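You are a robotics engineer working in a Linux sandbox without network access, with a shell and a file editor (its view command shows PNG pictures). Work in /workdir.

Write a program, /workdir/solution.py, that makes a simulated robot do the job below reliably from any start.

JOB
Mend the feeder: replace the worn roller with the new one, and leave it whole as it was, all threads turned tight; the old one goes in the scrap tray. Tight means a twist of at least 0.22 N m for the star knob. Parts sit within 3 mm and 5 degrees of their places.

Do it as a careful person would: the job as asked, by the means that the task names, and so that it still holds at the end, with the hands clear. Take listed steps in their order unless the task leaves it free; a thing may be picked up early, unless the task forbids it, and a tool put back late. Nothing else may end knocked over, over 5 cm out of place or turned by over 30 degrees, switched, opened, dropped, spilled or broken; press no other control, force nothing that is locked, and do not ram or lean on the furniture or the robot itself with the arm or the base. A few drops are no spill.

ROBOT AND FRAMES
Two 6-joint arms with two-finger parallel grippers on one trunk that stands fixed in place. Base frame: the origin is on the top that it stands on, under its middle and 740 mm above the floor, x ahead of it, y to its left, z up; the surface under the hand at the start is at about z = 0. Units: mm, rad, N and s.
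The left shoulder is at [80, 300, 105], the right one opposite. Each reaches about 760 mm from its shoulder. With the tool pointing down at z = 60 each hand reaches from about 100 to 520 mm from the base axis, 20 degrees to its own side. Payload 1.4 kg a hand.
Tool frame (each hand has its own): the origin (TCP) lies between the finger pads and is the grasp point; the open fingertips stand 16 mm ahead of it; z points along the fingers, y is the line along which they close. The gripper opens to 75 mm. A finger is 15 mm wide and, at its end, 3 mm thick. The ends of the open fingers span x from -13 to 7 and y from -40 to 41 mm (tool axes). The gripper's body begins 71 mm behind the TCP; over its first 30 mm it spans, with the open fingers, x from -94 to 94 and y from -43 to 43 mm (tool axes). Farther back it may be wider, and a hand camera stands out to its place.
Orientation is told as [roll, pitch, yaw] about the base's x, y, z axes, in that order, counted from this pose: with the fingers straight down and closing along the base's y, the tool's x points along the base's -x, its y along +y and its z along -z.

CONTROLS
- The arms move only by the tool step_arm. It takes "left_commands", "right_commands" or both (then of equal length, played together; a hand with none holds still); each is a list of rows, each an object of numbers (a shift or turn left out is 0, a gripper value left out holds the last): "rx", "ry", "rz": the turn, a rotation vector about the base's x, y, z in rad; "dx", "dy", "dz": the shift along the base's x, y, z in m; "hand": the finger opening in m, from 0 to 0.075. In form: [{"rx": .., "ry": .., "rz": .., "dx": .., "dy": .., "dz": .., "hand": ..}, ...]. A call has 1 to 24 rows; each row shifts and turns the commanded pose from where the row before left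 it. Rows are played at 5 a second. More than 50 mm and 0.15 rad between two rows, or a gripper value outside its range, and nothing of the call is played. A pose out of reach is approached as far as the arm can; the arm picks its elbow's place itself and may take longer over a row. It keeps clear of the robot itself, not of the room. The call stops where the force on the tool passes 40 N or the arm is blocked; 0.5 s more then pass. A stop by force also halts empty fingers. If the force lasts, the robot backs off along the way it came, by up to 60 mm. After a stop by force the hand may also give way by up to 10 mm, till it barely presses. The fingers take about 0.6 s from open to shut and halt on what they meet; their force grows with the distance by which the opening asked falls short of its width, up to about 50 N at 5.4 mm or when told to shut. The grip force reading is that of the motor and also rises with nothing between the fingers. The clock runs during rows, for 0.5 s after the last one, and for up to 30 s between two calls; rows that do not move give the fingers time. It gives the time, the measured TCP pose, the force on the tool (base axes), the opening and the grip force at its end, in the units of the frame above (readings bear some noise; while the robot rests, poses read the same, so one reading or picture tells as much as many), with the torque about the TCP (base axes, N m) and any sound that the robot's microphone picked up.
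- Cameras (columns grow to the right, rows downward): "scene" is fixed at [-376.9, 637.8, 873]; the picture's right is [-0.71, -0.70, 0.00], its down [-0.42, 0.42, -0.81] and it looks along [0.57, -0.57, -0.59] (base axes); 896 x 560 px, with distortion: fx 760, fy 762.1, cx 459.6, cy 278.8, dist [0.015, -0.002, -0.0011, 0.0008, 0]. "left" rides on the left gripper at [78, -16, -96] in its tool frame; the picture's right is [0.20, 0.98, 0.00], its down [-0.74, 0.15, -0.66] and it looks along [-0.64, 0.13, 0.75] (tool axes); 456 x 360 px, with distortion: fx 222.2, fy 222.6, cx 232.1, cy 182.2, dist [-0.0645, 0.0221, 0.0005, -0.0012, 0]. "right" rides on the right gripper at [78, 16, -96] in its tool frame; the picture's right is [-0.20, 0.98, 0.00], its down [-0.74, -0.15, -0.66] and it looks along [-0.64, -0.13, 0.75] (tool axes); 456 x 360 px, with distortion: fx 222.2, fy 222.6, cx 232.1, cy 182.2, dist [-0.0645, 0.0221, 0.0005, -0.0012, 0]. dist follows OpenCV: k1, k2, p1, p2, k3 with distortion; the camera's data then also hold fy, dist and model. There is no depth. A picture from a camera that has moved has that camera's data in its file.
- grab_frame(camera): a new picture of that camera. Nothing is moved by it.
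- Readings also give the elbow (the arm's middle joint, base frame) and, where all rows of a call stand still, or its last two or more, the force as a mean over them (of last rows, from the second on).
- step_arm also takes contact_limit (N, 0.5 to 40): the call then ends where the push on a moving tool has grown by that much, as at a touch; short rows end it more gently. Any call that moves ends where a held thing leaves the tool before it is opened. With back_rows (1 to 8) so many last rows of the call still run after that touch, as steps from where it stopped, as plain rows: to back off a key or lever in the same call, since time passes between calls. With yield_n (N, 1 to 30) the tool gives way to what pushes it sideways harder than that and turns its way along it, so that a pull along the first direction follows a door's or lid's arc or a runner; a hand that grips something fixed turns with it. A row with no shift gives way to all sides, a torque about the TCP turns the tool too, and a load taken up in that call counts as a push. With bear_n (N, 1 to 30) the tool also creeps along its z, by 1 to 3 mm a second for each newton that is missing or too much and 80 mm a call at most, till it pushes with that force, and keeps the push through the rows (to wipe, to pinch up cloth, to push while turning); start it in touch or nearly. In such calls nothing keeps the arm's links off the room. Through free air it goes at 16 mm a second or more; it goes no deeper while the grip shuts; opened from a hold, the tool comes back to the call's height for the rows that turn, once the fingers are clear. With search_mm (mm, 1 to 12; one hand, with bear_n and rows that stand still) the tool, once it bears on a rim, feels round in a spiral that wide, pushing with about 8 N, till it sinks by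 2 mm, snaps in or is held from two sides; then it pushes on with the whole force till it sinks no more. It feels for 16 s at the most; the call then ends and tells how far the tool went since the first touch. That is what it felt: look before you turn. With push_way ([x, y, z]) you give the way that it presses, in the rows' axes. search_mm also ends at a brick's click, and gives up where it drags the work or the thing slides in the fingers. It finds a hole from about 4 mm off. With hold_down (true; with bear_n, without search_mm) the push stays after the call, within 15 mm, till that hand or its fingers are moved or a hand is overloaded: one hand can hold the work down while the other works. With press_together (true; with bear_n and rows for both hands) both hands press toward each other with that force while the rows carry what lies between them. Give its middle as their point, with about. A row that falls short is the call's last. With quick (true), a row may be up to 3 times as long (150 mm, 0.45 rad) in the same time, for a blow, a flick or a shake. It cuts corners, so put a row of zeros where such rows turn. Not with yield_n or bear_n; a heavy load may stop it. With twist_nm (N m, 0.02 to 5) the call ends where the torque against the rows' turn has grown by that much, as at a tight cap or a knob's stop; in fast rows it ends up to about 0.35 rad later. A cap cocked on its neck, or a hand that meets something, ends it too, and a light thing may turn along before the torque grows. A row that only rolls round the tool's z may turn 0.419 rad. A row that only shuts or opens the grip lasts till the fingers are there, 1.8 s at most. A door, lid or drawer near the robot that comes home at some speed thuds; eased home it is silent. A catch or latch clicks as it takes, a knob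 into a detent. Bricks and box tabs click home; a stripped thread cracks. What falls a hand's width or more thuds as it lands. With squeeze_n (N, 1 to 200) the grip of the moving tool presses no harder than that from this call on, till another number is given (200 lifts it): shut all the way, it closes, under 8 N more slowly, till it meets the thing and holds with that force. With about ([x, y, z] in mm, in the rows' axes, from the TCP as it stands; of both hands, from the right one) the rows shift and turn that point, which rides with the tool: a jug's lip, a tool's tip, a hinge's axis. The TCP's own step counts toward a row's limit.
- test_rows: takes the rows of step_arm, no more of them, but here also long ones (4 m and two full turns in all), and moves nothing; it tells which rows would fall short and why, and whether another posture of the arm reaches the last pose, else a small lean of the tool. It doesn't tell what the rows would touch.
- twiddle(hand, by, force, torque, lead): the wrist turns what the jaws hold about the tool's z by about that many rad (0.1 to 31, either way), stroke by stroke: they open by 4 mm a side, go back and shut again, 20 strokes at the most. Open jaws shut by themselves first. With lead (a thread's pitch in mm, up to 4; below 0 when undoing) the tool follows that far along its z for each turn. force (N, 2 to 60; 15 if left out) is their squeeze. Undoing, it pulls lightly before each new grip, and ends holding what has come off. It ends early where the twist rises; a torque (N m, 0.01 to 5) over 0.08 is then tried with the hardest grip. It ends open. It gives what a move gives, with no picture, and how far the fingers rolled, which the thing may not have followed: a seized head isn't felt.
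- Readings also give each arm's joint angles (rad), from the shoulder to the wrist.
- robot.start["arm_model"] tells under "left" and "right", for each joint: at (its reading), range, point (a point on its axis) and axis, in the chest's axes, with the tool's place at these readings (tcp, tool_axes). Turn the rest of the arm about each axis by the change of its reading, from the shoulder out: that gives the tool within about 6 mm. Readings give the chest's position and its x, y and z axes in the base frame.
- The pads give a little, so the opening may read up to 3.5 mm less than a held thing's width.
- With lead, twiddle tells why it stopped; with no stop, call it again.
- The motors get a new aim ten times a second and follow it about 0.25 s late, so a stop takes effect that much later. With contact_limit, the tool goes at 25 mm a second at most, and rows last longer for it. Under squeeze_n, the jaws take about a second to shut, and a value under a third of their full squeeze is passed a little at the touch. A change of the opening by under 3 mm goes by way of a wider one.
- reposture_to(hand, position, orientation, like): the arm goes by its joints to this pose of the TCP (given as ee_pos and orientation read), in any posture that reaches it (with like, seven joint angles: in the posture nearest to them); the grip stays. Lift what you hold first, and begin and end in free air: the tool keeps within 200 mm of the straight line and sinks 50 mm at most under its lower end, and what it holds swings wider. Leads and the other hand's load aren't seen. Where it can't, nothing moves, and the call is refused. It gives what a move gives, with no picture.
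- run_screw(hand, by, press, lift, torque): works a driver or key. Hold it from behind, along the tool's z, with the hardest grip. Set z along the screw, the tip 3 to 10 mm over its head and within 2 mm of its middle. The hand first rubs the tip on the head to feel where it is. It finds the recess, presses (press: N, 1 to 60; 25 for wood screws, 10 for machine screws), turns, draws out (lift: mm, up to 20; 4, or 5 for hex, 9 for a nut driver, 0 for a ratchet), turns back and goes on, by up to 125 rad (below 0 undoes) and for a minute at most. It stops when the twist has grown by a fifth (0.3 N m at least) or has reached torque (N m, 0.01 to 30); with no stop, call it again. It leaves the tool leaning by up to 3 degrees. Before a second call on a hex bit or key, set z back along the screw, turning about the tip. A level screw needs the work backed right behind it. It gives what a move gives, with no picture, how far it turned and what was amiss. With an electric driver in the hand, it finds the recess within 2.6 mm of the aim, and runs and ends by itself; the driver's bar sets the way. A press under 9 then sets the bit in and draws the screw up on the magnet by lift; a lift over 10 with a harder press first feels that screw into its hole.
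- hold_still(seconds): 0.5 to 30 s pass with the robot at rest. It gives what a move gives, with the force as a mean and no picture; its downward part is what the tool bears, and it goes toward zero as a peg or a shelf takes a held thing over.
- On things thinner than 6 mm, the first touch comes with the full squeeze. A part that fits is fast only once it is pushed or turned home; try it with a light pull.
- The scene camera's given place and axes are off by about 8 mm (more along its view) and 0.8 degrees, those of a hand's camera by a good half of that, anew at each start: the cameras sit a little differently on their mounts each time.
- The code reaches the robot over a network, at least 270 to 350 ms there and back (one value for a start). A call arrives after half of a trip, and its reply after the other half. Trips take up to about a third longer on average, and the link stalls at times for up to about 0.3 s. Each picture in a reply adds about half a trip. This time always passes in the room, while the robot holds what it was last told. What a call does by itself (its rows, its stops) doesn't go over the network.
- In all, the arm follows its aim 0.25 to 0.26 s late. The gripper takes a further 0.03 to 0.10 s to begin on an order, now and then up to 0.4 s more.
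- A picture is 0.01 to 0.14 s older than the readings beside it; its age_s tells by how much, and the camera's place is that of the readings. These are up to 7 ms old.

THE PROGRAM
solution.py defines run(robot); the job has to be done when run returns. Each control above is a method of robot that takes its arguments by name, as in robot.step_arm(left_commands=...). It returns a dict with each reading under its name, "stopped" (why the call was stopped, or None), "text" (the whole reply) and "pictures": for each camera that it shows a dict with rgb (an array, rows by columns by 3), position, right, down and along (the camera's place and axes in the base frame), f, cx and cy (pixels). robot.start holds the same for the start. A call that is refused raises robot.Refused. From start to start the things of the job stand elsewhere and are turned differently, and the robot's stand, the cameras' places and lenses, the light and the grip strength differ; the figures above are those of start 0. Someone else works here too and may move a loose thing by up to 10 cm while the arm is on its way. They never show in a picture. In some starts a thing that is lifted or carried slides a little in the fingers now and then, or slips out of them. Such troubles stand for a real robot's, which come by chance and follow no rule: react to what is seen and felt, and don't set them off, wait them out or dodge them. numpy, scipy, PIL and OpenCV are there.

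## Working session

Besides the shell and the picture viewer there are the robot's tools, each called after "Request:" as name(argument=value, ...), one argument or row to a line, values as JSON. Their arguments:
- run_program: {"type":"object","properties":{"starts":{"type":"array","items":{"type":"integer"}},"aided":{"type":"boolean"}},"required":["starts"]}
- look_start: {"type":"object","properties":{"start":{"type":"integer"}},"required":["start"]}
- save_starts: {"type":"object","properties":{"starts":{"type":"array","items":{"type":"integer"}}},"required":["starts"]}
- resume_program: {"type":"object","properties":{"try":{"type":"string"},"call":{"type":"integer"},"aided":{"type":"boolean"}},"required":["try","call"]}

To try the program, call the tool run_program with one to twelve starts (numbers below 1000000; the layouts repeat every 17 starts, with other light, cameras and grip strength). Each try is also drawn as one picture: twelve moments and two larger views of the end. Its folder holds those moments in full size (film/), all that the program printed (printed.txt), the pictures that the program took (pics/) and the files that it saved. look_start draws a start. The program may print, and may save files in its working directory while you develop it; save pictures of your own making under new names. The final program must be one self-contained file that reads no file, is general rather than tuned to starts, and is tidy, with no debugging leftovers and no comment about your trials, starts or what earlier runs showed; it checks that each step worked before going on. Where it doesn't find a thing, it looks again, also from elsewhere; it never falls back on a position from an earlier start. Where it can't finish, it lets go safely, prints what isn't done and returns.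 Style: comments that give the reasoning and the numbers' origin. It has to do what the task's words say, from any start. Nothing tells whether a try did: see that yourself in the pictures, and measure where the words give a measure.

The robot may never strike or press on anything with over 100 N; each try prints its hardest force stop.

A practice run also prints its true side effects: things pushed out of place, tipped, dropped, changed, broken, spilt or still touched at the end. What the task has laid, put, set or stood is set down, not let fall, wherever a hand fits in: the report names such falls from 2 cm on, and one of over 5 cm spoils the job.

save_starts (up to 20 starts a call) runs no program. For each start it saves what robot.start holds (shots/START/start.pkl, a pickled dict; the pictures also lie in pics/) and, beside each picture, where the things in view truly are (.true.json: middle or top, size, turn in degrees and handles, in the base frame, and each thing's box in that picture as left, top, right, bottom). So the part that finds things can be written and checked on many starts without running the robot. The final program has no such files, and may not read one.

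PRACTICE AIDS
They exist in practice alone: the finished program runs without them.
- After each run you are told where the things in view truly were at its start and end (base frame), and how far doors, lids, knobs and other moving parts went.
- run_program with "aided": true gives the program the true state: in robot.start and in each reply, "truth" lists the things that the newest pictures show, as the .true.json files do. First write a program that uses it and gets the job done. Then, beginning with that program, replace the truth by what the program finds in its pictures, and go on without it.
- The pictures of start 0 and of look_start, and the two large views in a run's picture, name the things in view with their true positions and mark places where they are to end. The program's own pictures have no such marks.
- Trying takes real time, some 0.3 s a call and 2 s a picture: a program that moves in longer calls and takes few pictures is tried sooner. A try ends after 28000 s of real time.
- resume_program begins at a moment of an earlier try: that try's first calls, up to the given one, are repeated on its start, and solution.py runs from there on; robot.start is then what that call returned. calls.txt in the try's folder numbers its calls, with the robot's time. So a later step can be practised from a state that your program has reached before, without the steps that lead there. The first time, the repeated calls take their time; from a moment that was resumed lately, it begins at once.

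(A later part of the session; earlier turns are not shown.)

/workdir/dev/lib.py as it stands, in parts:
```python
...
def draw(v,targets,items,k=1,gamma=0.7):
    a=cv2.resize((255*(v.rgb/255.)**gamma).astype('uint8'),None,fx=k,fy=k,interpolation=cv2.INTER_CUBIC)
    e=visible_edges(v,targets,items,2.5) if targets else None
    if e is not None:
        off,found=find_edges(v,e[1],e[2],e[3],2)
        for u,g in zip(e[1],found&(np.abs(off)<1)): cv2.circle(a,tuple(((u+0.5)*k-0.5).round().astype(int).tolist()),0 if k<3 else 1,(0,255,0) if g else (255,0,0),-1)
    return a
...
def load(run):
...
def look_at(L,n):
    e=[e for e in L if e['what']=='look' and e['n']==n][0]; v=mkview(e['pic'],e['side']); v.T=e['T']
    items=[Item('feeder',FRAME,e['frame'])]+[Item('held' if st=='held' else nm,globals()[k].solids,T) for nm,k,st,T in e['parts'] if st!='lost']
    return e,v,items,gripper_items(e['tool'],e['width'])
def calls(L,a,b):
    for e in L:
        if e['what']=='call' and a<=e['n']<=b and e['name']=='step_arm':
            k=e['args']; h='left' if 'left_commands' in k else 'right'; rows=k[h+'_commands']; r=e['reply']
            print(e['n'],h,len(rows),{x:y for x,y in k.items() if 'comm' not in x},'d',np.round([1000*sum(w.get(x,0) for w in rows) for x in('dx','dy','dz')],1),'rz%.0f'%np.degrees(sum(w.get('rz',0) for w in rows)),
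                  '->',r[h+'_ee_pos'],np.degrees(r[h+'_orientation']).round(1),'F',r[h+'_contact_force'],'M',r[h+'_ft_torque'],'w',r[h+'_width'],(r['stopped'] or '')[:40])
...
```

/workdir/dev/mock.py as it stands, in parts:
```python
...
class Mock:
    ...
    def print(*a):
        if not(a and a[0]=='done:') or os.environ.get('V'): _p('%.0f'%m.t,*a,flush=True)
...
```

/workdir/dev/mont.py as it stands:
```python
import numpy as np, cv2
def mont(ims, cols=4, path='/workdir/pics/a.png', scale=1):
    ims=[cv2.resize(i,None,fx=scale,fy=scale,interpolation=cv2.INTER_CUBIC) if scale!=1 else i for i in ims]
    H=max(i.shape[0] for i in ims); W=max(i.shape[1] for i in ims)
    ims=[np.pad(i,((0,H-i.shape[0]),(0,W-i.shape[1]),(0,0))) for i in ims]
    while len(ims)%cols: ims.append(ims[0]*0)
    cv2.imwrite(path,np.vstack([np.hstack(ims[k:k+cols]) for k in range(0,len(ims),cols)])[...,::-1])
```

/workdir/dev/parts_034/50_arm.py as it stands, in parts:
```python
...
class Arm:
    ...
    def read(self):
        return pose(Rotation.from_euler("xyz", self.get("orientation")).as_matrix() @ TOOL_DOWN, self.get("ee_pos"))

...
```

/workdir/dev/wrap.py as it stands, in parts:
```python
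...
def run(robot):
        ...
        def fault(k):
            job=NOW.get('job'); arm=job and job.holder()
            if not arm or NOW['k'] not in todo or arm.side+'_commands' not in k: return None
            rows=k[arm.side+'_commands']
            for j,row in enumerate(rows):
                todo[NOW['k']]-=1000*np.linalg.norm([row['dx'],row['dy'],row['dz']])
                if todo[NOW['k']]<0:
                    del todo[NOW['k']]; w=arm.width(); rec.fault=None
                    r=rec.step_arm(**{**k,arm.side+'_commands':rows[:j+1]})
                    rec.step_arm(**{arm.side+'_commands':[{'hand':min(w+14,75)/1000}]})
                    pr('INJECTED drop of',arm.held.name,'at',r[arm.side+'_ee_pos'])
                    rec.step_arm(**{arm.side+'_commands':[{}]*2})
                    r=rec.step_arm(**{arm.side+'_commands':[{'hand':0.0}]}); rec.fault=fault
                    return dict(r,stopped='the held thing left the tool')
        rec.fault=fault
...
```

View /workdir/pics/a.png

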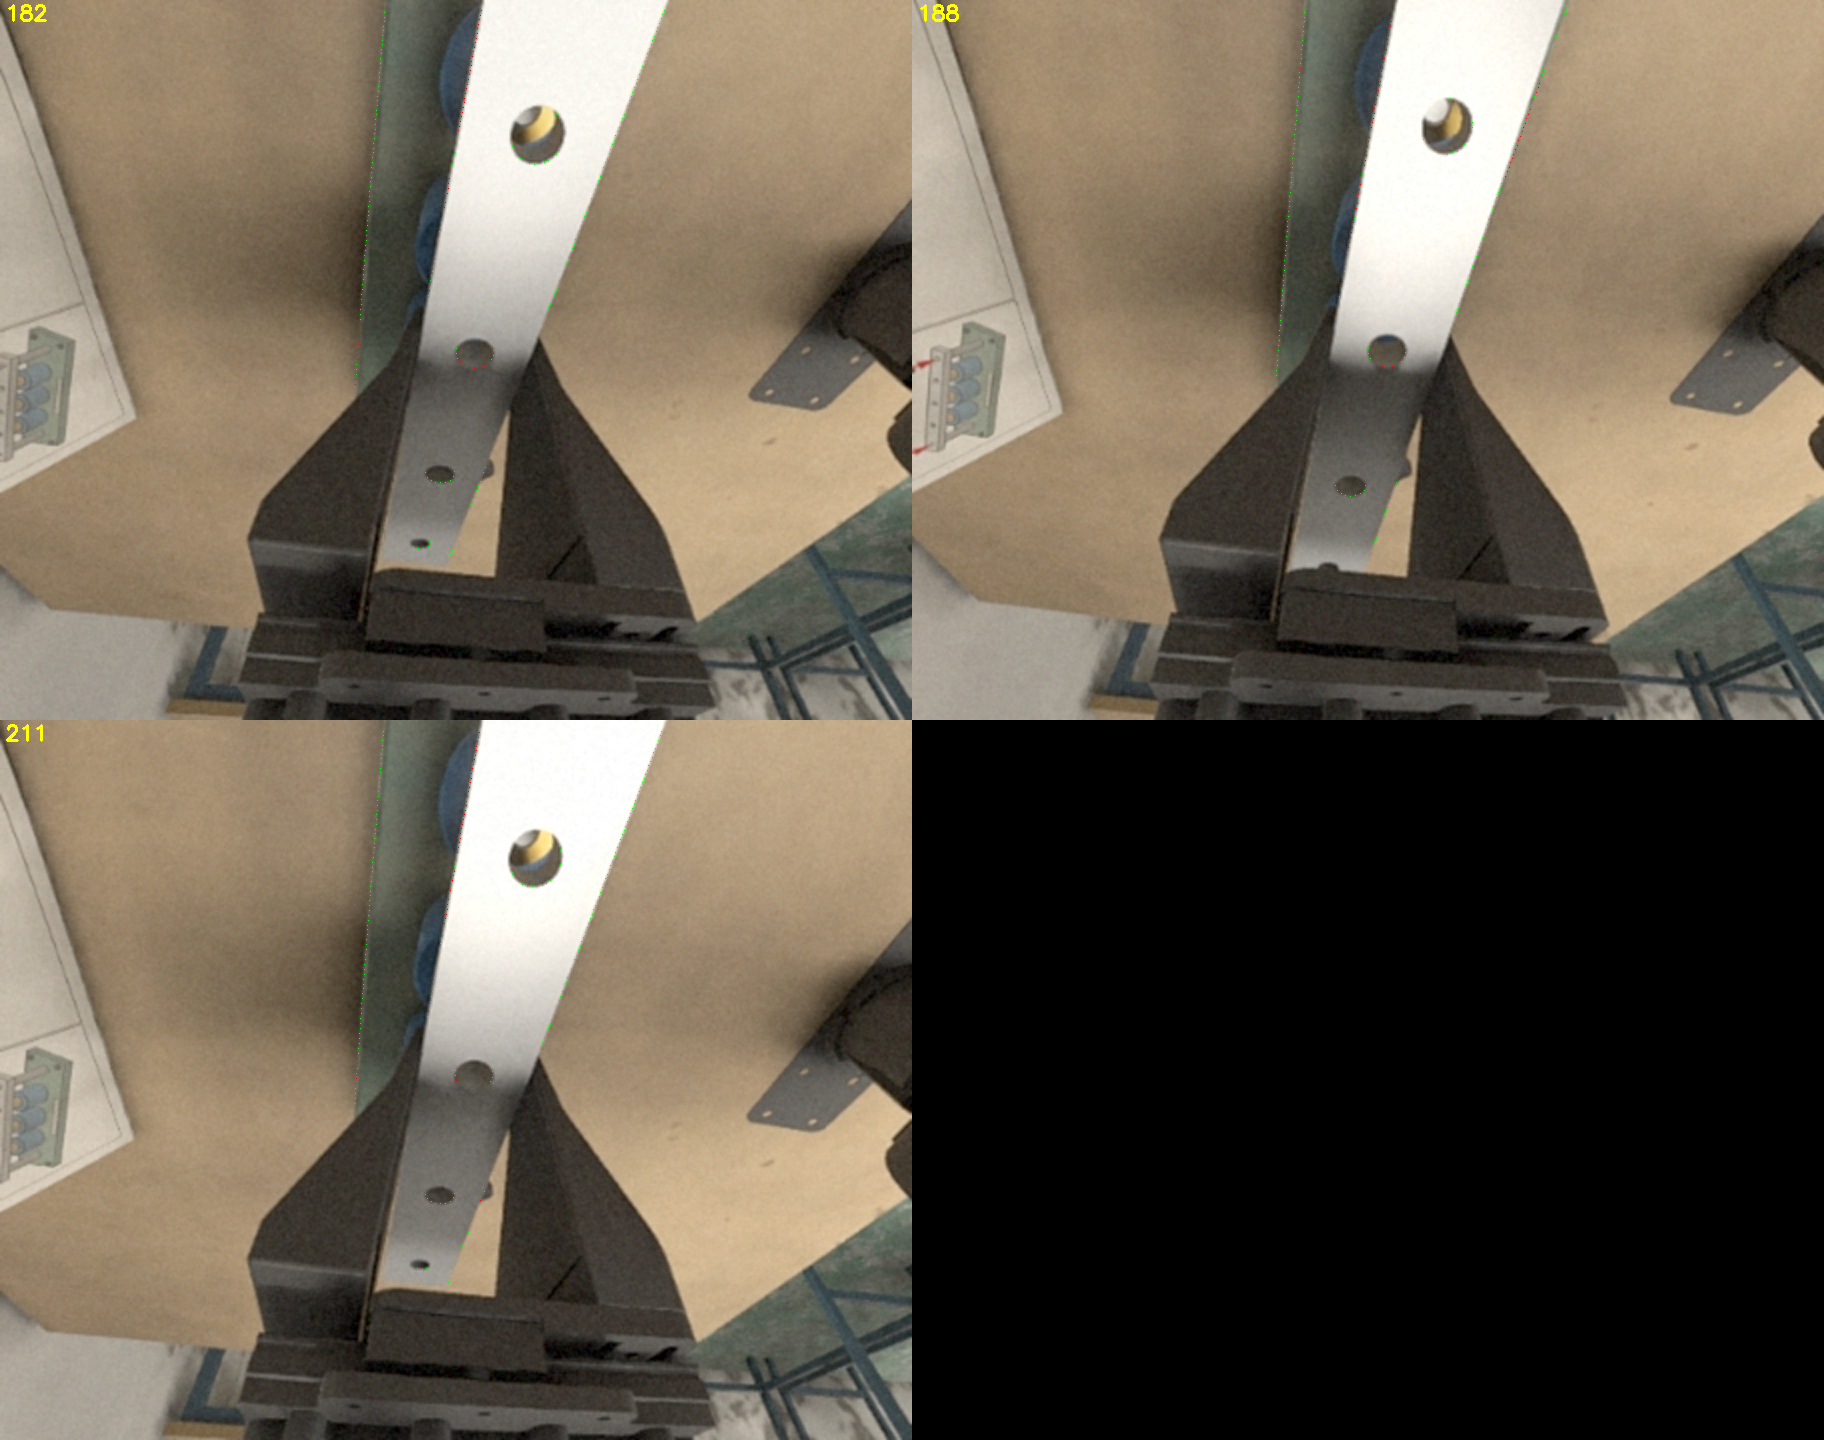

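Request:
run_program(
  starts=[48,49,50,51,52,53,54,55,56,57,58,59],
)

```text
start 48: the program ran to its end; ended at 767 s after 297 calls; force stops 0; side effects: none; picture: runs/035_start48/film.png
truly, at the start (base frame, mm): rubber roller middle [370.0, 110.0, 43.0], turned -90.0 degrees; new roller middle [273.0, 200.0, 21.0], turned -72.0 degrees; rubber roller middle [370.0, -10.0, 43.0], turned -90.0 degrees; bridge bar middle [370.0, 50.0, 90.0], turned -90.0 degrees; star knob middle [370.0, 165.0, 110.0], turned -90.0 degrees; star knob middle [370.0, -65.0, 110.0], turned -90.0 degrees; worn roller middle [370.0, 50.0, 43.0], turned -90.0 degrees; scrap tray top [416.0, -234.0, 4.0], turned -66.0 degrees; scrap tray middle [416.0, -234.0, 18.0], turned -66.0 degrees; leaflet middle [667.0, 106.0, 133.0], turned -88.0 degrees; edge band roll middle [700.0, -450.0, 11.0], turned -65.0 degrees
truly, at the end (base frame, mm): rubber roller middle [370.0, 110.0, 43.0], turned -90.0 degrees; brass collar middle [370.0, 110.0, 73.0], turned -90.0 degrees; new roller middle [370.0, 50.0, 43.0], turned 82.0 degrees; brass collar middle [370.0, 50.0, 73.0], turned 33.0 degrees; rubber roller middle [370.0, -10.0, 43.0], turned -90.0 degrees; brass collar middle [370.0, -10.0, 73.0], turned -90.0 degrees; bridge bar middle [369.0, 51.0, 90.0], turned -90.0 degrees; star knob middle [370.0, 165.0, 110.0], turned -27.0 degrees; star knob middle [370.0, -65.0, 110.0], turned -22.0 degrees; worn roller middle [414.0, -235.0, 25.0], turned -136.0 degrees; scrap tray top [416.0, -234.0, 4.0], turned -66.0 degrees; scrap tray middle [416.0, -234.0, 18.0], turned -66.0 degrees
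141 #50 done: take off the left knob
274 #93 done: take off the right knob
308 #111 done: take off the bar
336 #127 done: take off the collar
378 #147 done: put the worn roller in the scrap tray
428 #169 done: put on the new roller
462 #191 done: put on the collar
495 #213 done: put on the bar
629 #255 done: put on the right knob
761 #296 done: put on the left knob
767 #297 END real 1185 cpu 45

start 49: the program ran to its end; ended at 719 s after 288 calls; force stops 0; side effects: none; picture: runs/035_start49/film.png
truly, at the start (base frame, mm): rubber roller middle [370.0, 210.0, 43.0], turned -90.0 degrees; brass collar middle [370.0, 210.0, 73.0], turned -90.0 degrees; new roller middle [196.0, 204.0, 21.0], turned -132.0 degrees; brass collar middle [370.0, 150.0, 73.0], turned -90.0 degrees; rubber roller middle [370.0, 90.0, 43.0], turned -90.0 degrees; brass collar middle [370.0, 90.0, 73.0], turned -90.0 degrees; bridge bar middle [370.0, 150.0, 90.0], turned -90.0 degrees; star knob middle [370.0, 265.0, 110.0], turned -90.0 degrees; star knob middle [370.0, 35.0, 110.0], turned -90.0 degrees; worn roller middle [370.0, 150.0, 43.0], turned -90.0 degrees; leaflet middle [579.0, 223.0, 133.0], turned -100.0 degrees; scrap tray middle [293.0, -160.0, 18.0], turned -82.0 degrees; edge band roll middle [700.0, -350.0, 11.0], turned -65.0 degrees
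truly, at the end (base frame, mm): rubber roller middle [370.0, 210.0, 43.0], turned -90.0 degrees; brass collar middle [370.0, 210.0, 73.0], turned -90.0 degrees; new roller middle [370.0, 150.0, 43.0], turned 168.0 degrees; brass collar middle [370.0, 150.0, 73.0], turned -88.0 degrees; rubber roller middle [370.0, 90.0, 43.0], turned -90.0 degrees; brass collar middle [370.0, 90.0, 73.0], turned -90.0 degrees; bridge bar middle [370.0, 151.0, 90.0], turned -90.0 degrees; star knob middle [370.0, 265.0, 110.0], turned -10.0 degrees; star knob middle [370.0, 35.0, 110.0], turned -39.0 degrees; worn roller middle [294.0, -156.0, 25.0], turned -89.0 degrees; scrap tray middle [293.0, -160.0, 18.0], turned -82.0 degrees
144 #47 done: take off the left knob
254 #78 done: take off the right knob
279 #94 done: take off the bar
307 #113 done: take off the collar
341 #129 done: put the worn roller in the scrap tray
383 #155 done: put on the new roller
414 #176 done: put on the collar
447 #199 done: put on the bar
460 #205 the right knob was not where it had been
586 #247 done: put on the right knob
714 #287 done: put on the left knob
719 #288 END real 1086 cpu 49

start 50: the program ran to its end; ended at 660 s after 262 calls; force stops 0; side effects: none; picture: runs/035_start50/film.png
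truly, at the start (base frame, mm): rubber roller middle [370.0, 260.0, 43.0], turned -90.0 degrees; brass collar middle [370.0, 260.0, 73.0], turned -90.0 degrees; new roller middle [236.0, 478.0, 21.0], turned -41.0 degrees; brass collar middle [370.0, 200.0, 73.0], turned -90.0 degrees; rubber roller middle [370.0, 140.0, 43.0], turned -90.0 degrees; brass collar middle [370.0, 140.0, 73.0], turned -90.0 degrees; bridge bar middle [370.0, 200.0, 90.0], turned -90.0 degrees; star knob middle [370.0, 315.0, 110.0], turned -90.0 degrees; star knob middle [370.0, 85.0, 110.0], turned -90.0 degrees; worn roller middle [370.0, 200.0, 43.0], turned -90.0 degrees; scrap tray middle [264.0, -119.0, 18.0], turned -123.0 degrees; leaflet middle [594.0, 131.0, 133.0], turned -92.0 degrees; edge band roll middle [700.0, -300.0, 11.0], turned -65.0 degrees
truly, at the end (base frame, mm): rubber roller middle [370.0, 260.0, 43.0], turned -90.0 degrees; brass collar middle [370.0, 260.0, 73.0], turned -90.0 degrees; new roller middle [370.0, 200.0, 43.0], turned -172.0 degrees; brass collar middle [370.0, 200.0, 73.0], turned -92.0 degrees; rubber roller middle [370.0, 140.0, 43.0], turned -90.0 degrees; brass collar middle [370.0, 140.0, 73.0], turned -90.0 degrees; bridge bar middle [370.0, 201.0, 90.0], turned -90.0 degrees; star knob middle [370.0, 315.0, 110.0], turned 179.0 degrees; star knob middle [370.0, 85.0, 110.0], turned -37.0 degrees; scrap tray middle [264.0, -119.0, 18.0], turned -123.0 degrees
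131 #44 done: take off the left knob
237 #76 done: take off the right knob
261 #92 done: take off the bar
287 #108 done: take off the collar
319 #124 done: put the worn roller in the scrap tray
356 #143 done: put on the new roller
385 #162 done: put on the collar
418 #184 done: put on the bar
534 #222 done: put on the right knob
655 #261 done: put on the left knob
660 #262 END real 1011 cpu 44

start 51: the program ran to its end; ended at 763 s after 307 calls; force stops 0; side effects: none; picture: runs/035_start51/film.png
truly, at the start (base frame, mm): rubber roller middle [370.0, 10.0, 43.0], turned -90.0 degrees; brass collar middle [370.0, 10.0, 73.0], turned -90.0 degrees; new roller middle [387.0, 272.0, 21.0], turned 31.0 degrees; brass collar middle [370.0, -50.0, 73.0], turned -90.0 degrees; rubber roller middle [370.0, -110.0, 43.0], turned -90.0 degrees; brass collar middle [370.0, -110.0, 73.0], turned -90.0 degrees; bridge bar middle [370.0, -50.0, 90.0], turned -90.0 degrees; star knob middle [370.0, 65.0, 110.0], turned -90.0 degrees; star knob middle [370.0, -165.0, 110.0], turned -90.0 degrees; worn roller middle [370.0, -50.0, 43.0], turned -90.0 degrees; scrap tray top [395.0, -341.0, 4.0], turned -115.0 degrees; scrap tray middle [395.0, -341.0, 18.0], turned -115.0 degrees; leaflet middle [655.0, -90.0, 133.0], turned -72.0 degrees; edge band roll middle [700.0, -550.0, 11.0], turned -65.0 degrees
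truly, at the end (base frame, mm): rubber roller middle [370.0, 10.0, 43.0], turned -90.0 degrees; brass collar middle [370.0, 10.0, 73.0], turned -90.0 degrees; new roller middle [370.0, -50.0, 43.0], turned -39.0 degrees; brass collar middle [370.0, -50.0, 73.0], turned 102.0 degrees; rubber roller middle [370.0, -110.0, 43.0], turned -90.0 degrees; brass collar middle [370.0, -110.0, 73.0], turned -90.0 degrees; bridge bar middle [369.0, -51.0, 90.0], turned -90.0 degrees; star knob middle [370.0, 65.0, 110.0], turned -35.0 degrees; star knob middle [370.0, -165.0, 110.0], turned -37.0 degrees; worn roller middle [403.0, -345.0, 25.0], turned 179.0 degrees; scrap tray top [395.0, -341.0, 4.0], turned -115.0 degrees; scrap tray middle [395.0, -341.0, 18.0], turned -115.0 degrees
180 #69 done: take off the left knob
288 #99 done: take off the right knob
316 #118 done: take off the bar
341 #133 done: take off the collar
357 #141 the worn roller slipped out of the fingers
402 #166 done: put the worn roller in the scrap tray
438 #185 done: put on the new roller
479 #206 done: put on the collar
508 #225 done: put on the bar
624 #262 done: put on the right knob
754 #305 done: put on the left knob
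762 #307 END real 1135 cpu 47

start 52: the program ran to its end; ended at 762 s after 304 calls; force stops 0; side effects: none; picture: runs/035_start52/film.png
truly, at the start (base frame, mm): rubber roller middle [370.0, 110.0, 43.0], turned -90.0 degrees; brass collar middle [370.0, 110.0, 73.0], turned -90.0 degrees; new roller middle [203.0, 98.0, 21.0], turned 67.0 degrees; brass collar middle [370.0, 50.0, 73.0], turned -90.0 degrees; rubber roller middle [370.0, -10.0, 43.0], turned -90.0 degrees; brass collar middle [370.0, -10.0, 73.0], turned -90.0 degrees; bridge bar middle [370.0, 50.0, 90.0], turned -90.0 degrees; star knob middle [370.0, 165.0, 110.0], turned -90.0 degrees; star knob middle [370.0, -65.0, 110.0], turned -90.0 degrees; worn roller middle [370.0, 50.0, 43.0], turned -90.0 degrees; scrap tray top [246.0, -147.0, 4.0], turned -125.0 degrees; scrap tray middle [246.0, -147.0, 18.0], turned -125.0 degrees; leaflet middle [617.0, 115.0, 133.0], turned -94.0 degrees; edge band roll middle [700.0, -450.0, 11.0], turned -65.0 degrees
truly, at the end (base frame, mm): rubber roller middle [370.0, 110.0, 43.0], turned -90.0 degrees; brass collar middle [370.0, 110.0, 73.0], turned -90.0 degrees; new roller middle [370.0, 50.0, 43.0], turned -162.0 degrees; brass collar middle [370.0, 50.0, 73.0], turned -137.0 degrees; rubber roller middle [370.0, -10.0, 43.0], turned -90.0 degrees; brass collar middle [370.0, -10.0, 73.0], turned -90.0 degrees; bridge bar middle [369.0, 51.0, 90.0], turned -90.0 degrees; star knob middle [370.0, 165.0, 110.0], turned -26.0 degrees; star knob middle [370.0, -65.0, 110.0], turned -26.0 degrees; worn roller middle [247.0, -145.0, 25.0], turned 44.0 degrees; scrap tray top [246.0, -147.0, 4.0], turned -125.0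 degrees; scrap tray middle [246.0, -147.0, 18.0], turned -125.0 degrees
144 #47 done: take off the left knob
275 #91 done: take off the right knob
312 #109 done: take off the bar
340 #125 done: take off the collar
382 #144 done: put the worn roller in the scrap tray
423 #172 done: put on the new roller
452 #190 done: put on the collar
484 #209 done: put on the bar
616 #253 done: put on the right knob
756 #303 done: put on the left knob
762 #304 END real 1117 cpu 50

start 53: the program ran to its end; ended at 1871 s after 624 calls; force stops 0; side effects: none; picture: runs/035_start53/film.png
truly, at the start (base frame, mm): rubber roller middle [370.0, 360.0, 43.0], turned -90.0 degrees; brass collar middle [370.0, 360.0, 73.0], turned -90.0 degrees; new roller middle [324.0, 503.0, 21.0], turned 179.0 degrees; brass collar middle [370.0, 300.0, 73.0], turned -90.0 degrees; rubber roller middle [370.0, 240.0, 43.0], turned -90.0 degrees; brass collar middle [370.0, 240.0, 73.0], turned -90.0 degrees; bridge bar middle [370.0, 300.0, 90.0], turned -90.0 degrees; star knob middle [370.0, 415.0, 110.0], turned -90.0 degrees; star knob middle [370.0, 185.0, 110.0], turned -90.0 degrees; worn roller middle [370.0, 300.0, 43.0], turned -90.0 degrees; scrap tray middle [226.0, 122.0, 18.0], turned -62.0 degrees; leaflet middle [668.0, 259.0, 133.0], turned -86.0 degrees; edge band roll middle [700.0, -200.0, 11.0], turned -65.0 degrees
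truly, at the end (base frame, mm): rubber roller middle [370.0, 360.0, 43.0], turned -89.0 degrees; new roller middle [324.0, 503.0, 21.0], turned 179.0 degrees; rubber roller middle [370.0, 240.0, 43.0], turned -90.0 degrees; brass collar middle [370.0, 240.0, 73.0], turned -90.0 degrees; bridge bar middle [307.0, 388.0, 31.0], turned 7.0 degrees; star knob middle [246.0, 411.0, 15.0], turned 30.0 degrees; star knob middle [357.0, 91.0, 13.0], turned -30.0 degrees; worn roller middle [370.0, 300.0, 43.0], turned -90.0 degrees; scrap tray top [226.0, 122.0, 4.0], turned -62.0 degrees; scrap tray middle [226.0, 122.0, 18.0], turned -62.0 degrees
134 #46 done: take off the left knob
245 #79 done: take off the right knob
264 #89 the bar slipped out of the fingers
524 #190 the bar was not found
858 #297 the bar was not found
1199 #407 the bar was not found
1526 #513 the bar was not found
1866 #623 the bar was not found
1866 #623 giving up, as the bar was not found; not done: take off the bar, take off the collar, put the worn roller in the scrap tray, put on the new roller, put on the collar, put on the bar, put on the right knob, put on the left knob
1870 #624 END real 2350 cpu 372

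start 54: the program ran to its end; ended at 673 s after 275 calls; force stops 0; side effects: none; picture: runs/035_start54/film.png
truly, at the start (base frame, mm): rubber roller middle [270.0, 360.0, 43.0], turned -90.0 degrees; brass collar middle [270.0, 360.0, 73.0], turned -90.0 degrees; new roller middle [126.0, 509.0, 21.0], turned -179.0 degrees; brass collar middle [270.0, 300.0, 73.0], turned -90.0 degrees; rubber roller middle [270.0, 240.0, 43.0], turned -90.0 degrees; brass collar middle [270.0, 240.0, 73.0], turned -90.0 degrees; bridge bar middle [270.0, 300.0, 90.0], turned -90.0 degrees; star knob middle [270.0, 415.0, 110.0], turned -90.0 degrees; star knob middle [270.0, 185.0, 110.0], turned -90.0 degrees; worn roller middle [270.0, 300.0, 43.0], turned -90.0 degrees; scrap tray top [193.0, 38.0, 4.0], turned -117.0 degrees; leaflet middle [456.0, 237.0, 133.0], turned -95.0 degrees; edge band roll middle [600.0, -200.0, 11.0], turned -65.0 degrees; scrap tray middle [193.0, 38.0, 18.0], turned -117.0 degrees
truly, at the end (base frame, mm): rubber roller middle [270.0, 360.0, 43.0], turned -90.0 degrees; brass collar middle [270.0, 360.0, 73.0], turned -90.0 degrees; new roller middle [270.0, 300.0, 43.0], turned 19.0 degrees; brass collar middle [270.0, 300.0, 73.0], turned -96.0 degrees; rubber roller middle [270.0, 240.0, 43.0], turned -90.0 degrees; brass collar middle [270.0, 240.0, 73.0], turned -90.0 degrees; bridge bar middle [269.0, 300.0, 90.0], turned -90.0 degrees; star knob middle [270.0, 415.0, 110.0], turned -33.0 degrees; star knob middle [270.0, 185.0, 110.0], turned -30.0 degrees; worn roller middle [189.0, 38.0, 25.0], turned -74.0 degrees; scrap tray top [193.0, 38.0, 4.0], turned -117.0 degrees; leaflet middle [462.0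, 239.0, 133.0], turned -94.0 degrees
135 #48 done: take off the left knob
246 #83 done: take off the right knob
278 #102 done: take off the bar
304 #118 done: take off the collar
334 #136 done: put the worn roller in the scrap tray
367 #154 done: put on the new roller
397 #176 done: put on the collar
428 #194 done: put on the bar
546 #233 done: put on the right knob
669 #274 done: put on the left knob
672 #275 END real 1000 cpu 38

start 55: the program ran to its end; ended at 717 s after 280 calls; force stops 0; side effects: none; picture: runs/035_start55/film.png
truly, at the start (base frame, mm): rubber roller middle [320.0, 310.0, 43.0], turned -90.0 degrees; brass collar middle [320.0, 310.0, 73.0], turned -90.0 degrees; brass collar middle [320.0, 250.0, 73.0], turned -90.0 degrees; rubber roller middle [320.0, 190.0, 43.0], turned -90.0 degrees; brass collar middle [320.0, 190.0, 73.0], turned -90.0 degrees; bridge bar middle [320.0, 250.0, 90.0], turned -90.0 degrees; star knob middle [320.0, 365.0, 110.0], turned -90.0 degrees; star knob middle [320.0, 135.0, 110.0], turned -90.0 degrees; worn roller middle [320.0, 250.0, 43.0], turned -90.0 degrees; scrap tray top [166.0, 39.0, 4.0], turned -91.0 degrees; leaflet middle [539.0, 230.0, 133.0], turned -104.0 degrees; edge band roll middle [650.0, -250.0, 11.0], turned -65.0 degrees; scrap tray middle [166.0, 39.0, 18.0], turned -91.0 degrees
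truly, at the end (base frame, mm): rubber roller middle [320.0, 310.0, 43.0], turned -90.0 degrees; brass collar middle [320.0, 310.0, 73.0], turned -90.0 degrees; new roller middle [320.0, 250.0, 43.0], turned 120.0 degrees; brass collar middle [320.0, 250.0, 73.0], turned -89.0 degrees; rubber roller middle [320.0, 190.0, 43.0], turned -90.0 degrees; brass collar middle [320.0, 190.0, 73.0], turned -90.0 degrees; bridge bar middle [319.0, 251.0, 90.0], turned -90.0 degrees; star knob middle [320.0, 365.0, 110.0], turned -48.0 degrees; star knob middle [320.0, 135.0, 110.0], turned -38.0 degrees; worn roller middle [165.0, 44.0, 25.0], turned -90.0 degrees; scrap tray top [166.0, 39.0, 4.0], turned -91.0 degrees; leaflet middle [539.0, 230.0, 133.0], turned -104.0 degrees
134 #45 done: take off the left knob
246 #77 done: take off the right knob
276 #93 done: take off the bar
307 #111 done: take off the collar
341 #132 done: put the worn roller in the scrap tray
376 #149 done: put on the new roller
405 #168 done: put on the collar
442 #189 done: put on the bar
588 #239 done: put on the right knob
713 #279 done: put on the left knob
717 #280 END real 1053 cpu 40

start 56: the program ran to its end; ended at 805 s after 338 calls; force stops 0; side effects: none; picture: runs/035_start56/film.png
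truly, at the start (base frame, mm): rubber roller middle [370.0, 110.0, 43.0], turned -90.0 degrees; brass collar middle [370.0, 110.0, 73.0], turned -90.0 degrees; new roller middle [357.0, 286.0, 21.0], turned -131.0 degrees; brass collar middle [370.0, 50.0, 73.0], turned -90.0 degrees; rubber roller middle [370.0, -10.0, 43.0], turned -90.0 degrees; brass collar middle [370.0, -10.0, 73.0], turned -90.0 degrees; bridge bar middle [370.0, 50.0, 90.0], turned -90.0 degrees; star knob middle [370.0, 165.0, 110.0], turned -90.0 degrees; star knob middle [370.0, -65.0, 110.0], turned -90.0 degrees; worn roller middle [370.0, 50.0, 43.0], turned -90.0 degrees; scrap tray middle [206.0, -167.0, 18.0], turned -107.0 degrees; leaflet middle [604.0, 96.0, 133.0], turned -82.0 degrees; edge band roll middle [700.0, -450.0, 11.0], turned -65.0 degrees
truly, at the end (base frame, mm): rubber roller middle [370.0, 110.0, 43.0], turned -90.0 degrees; brass collar middle [370.0, 110.0, 73.0], turned -90.0 degrees; new roller middle [370.0, 50.0, 43.0], turned -60.0 degrees; brass collar middle [370.0, 50.0, 73.0], turned -74.0 degrees; rubber roller middle [370.0, -10.0, 43.0], turned -90.0 degrees; brass collar middle [370.0, -10.0, 73.0], turned -90.0 degrees; bridge bar middle [370.0, 51.0, 90.0], turned -90.0 degrees; star knob middle [370.0, 165.0, 110.0], turned -29.0 degrees; star knob middle [370.0, -65.0, 110.0], turned -148.0 degrees; scrap tray middle [206.0, -166.0, 18.0], turned -107.0 degrees
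147 #51 done: take off the left knob
294 #100 done: take off the right knob
330 #122 done: take off the bar
356 #138 done: take off the collar
390 #160 done: put the worn roller in the scrap tray
449 #199 done: put on the new roller
485 #223 done: put on the collar
522 #249 done: put on the bar
671 #298 done: put on the right knob
798 #337 done: put on the left knob
805 #338 END real 1152 cpu 53

start 57: the program ran to its end; ended at 681 s after 280 calls; force stops 0; side effects: none; picture: runs/035_start57/film.png
truly, at the start (base frame, mm): rubber roller middle [370.0, 310.0, 43.0], turned -90.0 degrees; brass collar middle [370.0, 310.0, 73.0], turned -90.0 degrees; new roller middle [350.0, 496.0, 21.0], turned 10.0 degrees; brass collar middle [370.0, 250.0, 73.0], turned -90.0 degrees; rubber roller middle [370.0, 190.0, 43.0], turned -90.0 degrees; brass collar middle [370.0, 190.0, 73.0], turned -90.0 degrees; bridge bar middle [370.0, 250.0, 90.0], turned -90.0 degrees; star knob middle [370.0, 365.0, 110.0], turned -90.0 degrees; star knob middle [370.0, 135.0, 110.0], turned -90.0 degrees; worn roller middle [370.0, 250.0, 43.0], turned -90.0 degrees; scrap tray top [300.0, -91.0, 4.0], turned -72.0 degrees; leaflet middle [571.0, 175.0, 133.0], turned -85.0 degrees; scrap tray middle [300.0, -91.0, 18.0], turned -72.0 degrees; edge band roll middle [700.0, -250.0, 11.0], turned -65.0 degrees
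truly, at the end (base frame, mm): rubber roller middle [370.0, 310.0, 43.0], turned -90.0 degrees; brass collar middle [370.0, 310.0, 73.0], turned -90.0 degrees; new roller middle [370.0, 250.0, 43.0], turned -111.0 degrees; brass collar middle [370.0, 250.0, 73.0], turned -92.0 degrees; rubber roller middle [370.0, 190.0, 43.0], turned -90.0 degrees; brass collar middle [370.0, 190.0, 73.0], turned -90.0 degrees; bridge bar middle [370.0, 251.0, 90.0], turned -90.0 degrees; star knob middle [370.0, 365.0, 110.0], turned -49.0 degrees; star knob middle [370.0, 135.0, 110.0], turned -32.0 degrees; worn roller middle [300.0, -87.0, 25.0], turned -60.0 degrees; scrap tray top [300.0, -91.0, 4.0], turned -72.0 degrees; scrap tray middle [300.0, -91.0, 18.0], turned -72.0 degrees
133 #45 done: take off the left knob
242 #78 done: take off the right knob
268 #96 done: take off the bar
294 #112 done: take off the collar
323 #127 done: put the worn roller in the scrap tray
373 #160 done: put on the new roller
399 #177 done: put on the collar
427 #195 done: put on the bar
552 #238 done: put on the right knob
677 #279 done: put on the left knob
681 #280 END real 1017 cpu 38

start 58: the program ran to its end; ended at 722 s after 301 calls; force stops 0; side effects: none; picture: runs/035_start58/film.png
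truly, at the start (base frame, mm): rubber roller middle [370.0, 110.0, 43.0], turned -90.0 degrees; new roller middle [242.0, 107.0, 21.0], turned 20.0 degrees; rubber roller middle [370.0, -10.0, 43.0], turned -90.0 degrees; bridge bar middle [370.0, 50.0, 90.0], turned -90.0 degrees; star knob middle [370.0, 165.0, 110.0], turned -90.0 degrees; star knob middle [370.0, -65.0, 110.0], turned -90.0 degrees; worn roller middle [370.0, 50.0, 43.0], turned -90.0 degrees; scrap tray top [255.0, -141.0, 4.0], turned -117.0 degrees; scrap tray middle [255.0, -141.0, 18.0], turned -117.0 degrees; leaflet middle [558.0, 46.0, 133.0], turned -93.0 degrees; edge band roll middle [700.0, -450.0, 11.0], turned -65.0 degrees
truly, at the end (base frame, mm): rubber roller middle [370.0, 110.0, 43.0], turned -90.0 degrees; brass collar middle [370.0, 110.0, 73.0], turned -90.0 degrees; new roller middle [370.0, 50.0, 43.0], turned -7.0 degrees; brass collar middle [370.0, 50.0, 73.0], turned -76.0 degrees; rubber roller middle [370.0, -10.0, 43.0], turned -90.0 degrees; brass collar middle [370.0, -10.0, 73.0], turned -90.0 degrees; bridge bar middle [370.0, 51.0, 90.0], turned -90.0 degrees; star knob middle [370.0, 165.0, 110.0], turned -28.0 degrees; star knob middle [370.0, -65.0, 110.0], turned -84.0 degrees; worn roller middle [261.0, -134.0, 25.0], turned -80.0 degrees; scrap tray top [258.0, -137.0, 4.0], turned -118.0 degrees; scrap tray middle [258.0, -137.0, 18.0], turned -118.0 degrees
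138 #49 done: take off the left knob
269 #93 done: take off the right knob
307 #116 done: take off the bar
332 #132 done: take off the collar
363 #148 done: put the worn roller in the scrap tray
400 #170 done: put on the new roller
429 #191 done: put on the collar
462 #218 done: put on the bar
589 #256 done: put on the right knob
716 #300 done: put on the left knob
722 #301 END real 1125 cpu 44

start 59: the program ran to its end; ended at 702 s after 264 calls; force stops 0; side effects: none; picture: runs/035_start59/film.png
truly, at the start (base frame, mm): rubber roller middle [320.0, 360.0, 43.0], turned -90.0 degrees; brass collar middle [320.0, 360.0, 73.0], turned -90.0 degrees; new roller middle [211.0, 426.0, 21.0], turned 131.0 degrees; brass collar middle [320.0, 300.0, 73.0], turned -90.0 degrees; rubber roller middle [320.0, 240.0, 43.0], turned -90.0 degrees; brass collar middle [320.0, 240.0, 73.0], turned -90.0 degrees; bridge bar middle [320.0, 300.0, 90.0], turned -90.0 degrees; star knob middle [320.0, 415.0, 110.0], turned -90.0 degrees; star knob middle [320.0, 185.0, 110.0], turned -90.0 degrees; worn roller middle [320.0, 300.0, 43.0], turned -90.0 degrees; leaflet middle [516.0, 328.0, 133.0], turned -73.0 degrees; edge band roll middle [650.0, -200.0, 11.0], turned -65.0 degrees; scrap tray middle [223.0, 20.0, 18.0], turned -50.0 degrees
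truly, at the end (base frame, mm): rubber roller middle [320.0, 360.0, 43.0], turned -90.0 degrees; brass collar middle [320.0, 360.0, 73.0], turned -90.0 degrees; new roller middle [320.0, 300.0, 43.0], turned -4.0 degrees; brass collar middle [320.0, 300.0, 73.0], turned -86.0 degrees; rubber roller middle [320.0, 240.0, 43.0], turned -90.0 degrees; brass collar middle [320.0, 240.0, 73.0], turned -90.0 degrees; bridge bar middle [320.0, 301.0, 90.0], turned -90.0 degrees; star knob middle [320.0, 415.0, 110.0], turned -44.0 degrees; star knob middle [320.0, 185.0, 110.0], turned -26.0 degrees; worn roller middle [221.0, 23.0, 25.0], turned -75.0 degrees; leaflet middle [518.0, 327.0, 133.0], turned -73.0 degrees
147 #46 done: take off the left knob
261 #79 done: take off the right knob
293 #96 done: take off the bar
321 #112 done: take off the collar
354 #129 done: put the worn roller in the scrap tray
387 #146 done: put on the new roller
417 #165 done: put on the collar
454 #186 done: put on the bar
570 #222 done: put on the right knob
696 #263 done: put on the left knob
702 #264 END real 1041 cpu 50
```

```bash
cd /workdir/dev; awk '{split($2,a,"#"); if (a[2]>=79 && a[2]<=110) print}' ../runs/035_start53/trace.txt | cut -c1-190;  python3 - <<'EOF'
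exec(open('lib.py').read())
L=load('035_start53'); ims=[]; calls(L,84,92)
for e in L:
    if e['what']=='look' and (87<=e['n']<=112):
        _,v,items,rob=look_at(L,e['n']); a=draw(v,[i for i in items if i.name in('bar','held')],items+rob); cv2.putText(a,str(e['n']),(5,20),0,0.7,(255,255,0),2); ims.append(a)
mont(ims[:8],4)
for run in ('035_start51','034_start46'):
    L=load(run)
    for e in L:
        if e['what']=='call' and 'left the tool' in str(e['reply'].get('stopped')): calls(L,e['n']-3,e['n']); print()
EOF
```

```text
245 #79      look left fixed 0.68/121 moved [-0.3 -0.2 -0.8] [ 0.  -0.1 -0. ]
245 #79    track left right knob -> True  
245 #79    put left <[360.0, 90.0, 0.0] y-30 t0> -> None  
245 #79 done: take off the right knob
245 #79   STATE 2 call 79
245 #79    plan bar _ _ None -> (left,<[0.0, 0.0, 19.0] y180 t0>)  
249 #81      look left fixed 0.97/411 moved [-0.5 -0.6  0.1] [-0.1 -0.1 -0.2]
252 #83      look left fixed 0.99/427 moved [-0.5  1.3  0.4] [ 0.  -0.2  0.2]
258 #88      look left fixed 0.98/123 moved [ 1.  -0.9  0.1] [-0.1 -0.1 -0.1] held 0.87 [ 1.33  0.39  0.16 -0.   -0.13 -0.1 ]
258 #88    take left bar <[0.0, 0.0, 19.0] y180 t0> -> None  
264 #89    STOP stopped in row 18 (left hand): the held thing left the tool; the commanded pose is now the measured one
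264 #89 the bar slipped out of the fingers
268 #93      look left fixed 0.93/325 moved [-0.1  0.   0.7] [-0.1 -0.1 -0.3]
268 #93    locate bar _ 0.10 -> False  
268 #94    locate bar _ 0.10 -> False  
274 #96      look left fixed 0.88/204 moved [ 0.2  1.1 -0.1] [-0.1  0.   0.3]
274 #96    locate bar _ 0.10 -> False  
278 #98      look left fixed 0.87/246 moved [-0.3  0.2  0.7] [-0.   0.  -0.1]
278 #98    locate bar _ 0.10 -> True  1.7s
284 #100      look left fixed 0.87/254 moved [-1.2  0.9 -0.2] [-0.   0.3  0.1]
289 #102      look left fixed 0.91/197 moved [-1.3  0.3 -0. ] [0.1 0.1 0.1]
289 #102    locate bar _ 0.28 -> False  1.9s
289 #102    inspect bar -> False  2.3s
296 #104      look left fixed 0.92/237 moved [-0.1  0.2  0.3] [-0.1 -0.1  0.1]
296 #104    locate bar _ 0.10 -> False  
300 #106      look left NOT FIXED 0.82/28 moved [0. 0. 0.] [0. 0. 0.]
300 #106    locate bar _ 0.10 -> True  
304 #108      look left fixed 0.90/128 moved [-1.   0.6 -0.6] [-0.2  0.1  0.1]
310 #110      look left fixed 0.82/153 moved [-0.8 -0.2  0.5] [-0.1  0.1 -0. ]
310 #110    locate bar _ 0.28 -> False  2.6s
310 #110    inspect bar -> False  3.2s
84 left 1 {} d [ 5.7 -1.7 -1.7] rz-0 -> [370.3, 295.8, 100.1] [  0.6  -1.7 -89.7] F [-5.3, 0.8, -1.4] M [0.01, 0.0, 0.01] w 50.0 
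85 left 1 {} d [-1.2  3.5 -0. ] rz0 -> [370.0, 297.6, 99.2] [  0.3  -1.5 -89.6] F [-3.2, 0.0, -1.8] M [-0.07, -0.01, 0.04] w 50.0 
86 left 1 {} d [0. 0. 0.] rz0 -> [370.1, 297.8, 99.2] [  0.2  -1.6 -89.6] F [-0.8, 0.0, -0.6] M [0.11, 0.0, 0.03] w 31.8 
87 left 2 {'contact_limit': 30} d [-0.6  0.6 33.7] rz0 -> [368.3, 296.9, 124.5] [ -0.5  -1.8 -89.6] F [0.1, 0.0, -4.7] M [-0.02, -0.08, -0.03] w 31.8 
89 left 24 {} d [-145.6  194.9  -54.9] rz158 -> [293.4, 442.4, 139.8] [-0.5 -0.9 12.6] F [0.2, -1.3, -0.4] M [0.01, 0.02, 0.06] w 0.0 stopped in row 18 (left hand): the held 
90 left 1 {} d [-0. -0. -0.] rz0 -> [293.6, 442.4, 139.8] [-0.5 -1.  12.6] F [-0.4, -0.4, -0.2] M [0.01, 0.0, 0.02] w 0.0 
91 left 1 {} d [0. 0. 0.] rz0 -> [293.7, 442.2, 139.8] [-0.5 -0.9 12.6] F [-1.5, -0.7, -0.8] M [0.01, 0.02, -0.03] w 48.1 
92 left 5 {} d [-28.1 -15.4  35. ] rz19 -> [267.9, 427.9, 174.1] [-0.9 -1.1 31.2] F [3.7, 0.9, 2.1] M [0.0, 0.01, -0.07] w 75.1 
82 left 1 {} d [-0.  -1.9 -1.9] rz0 -> [322.9, 250.9, 101.6] [ -0.5   1.5 -90.1] F [0.7, 0.2, 1.8] M [-0.01, 0.06, 0.01] w 50.0 
83 left 1 {} d [-1.   0.1 -0.7] rz0 -> [321.6, 250.9, 100.2] [ -0.7   1.6 -90.2] F [-0.5, 0.5, 2.1] M [0.01, 0.07, 0.01] w 50.0 
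84 left 1 {} d [0. 0. 0.] rz0 -> [321.4, 250.9, 100.0] [ -0.8   1.6 -89.9] F [-0.9, -0.3, 2.3] M [-0.11, -0.08, 0.0] w 31.8 
85 left 2 {'contact_limit': 30} d [ 1.5 -1.  36.5] rz0 -> [321.3, 249.9, 128.7] [ -0.8   1.3 -90. ] F [0.1, -0.1, 0.2] M [0.01, -0.01, -0.03] w 0.0 stopped in row 2 (left hand): the held t
```

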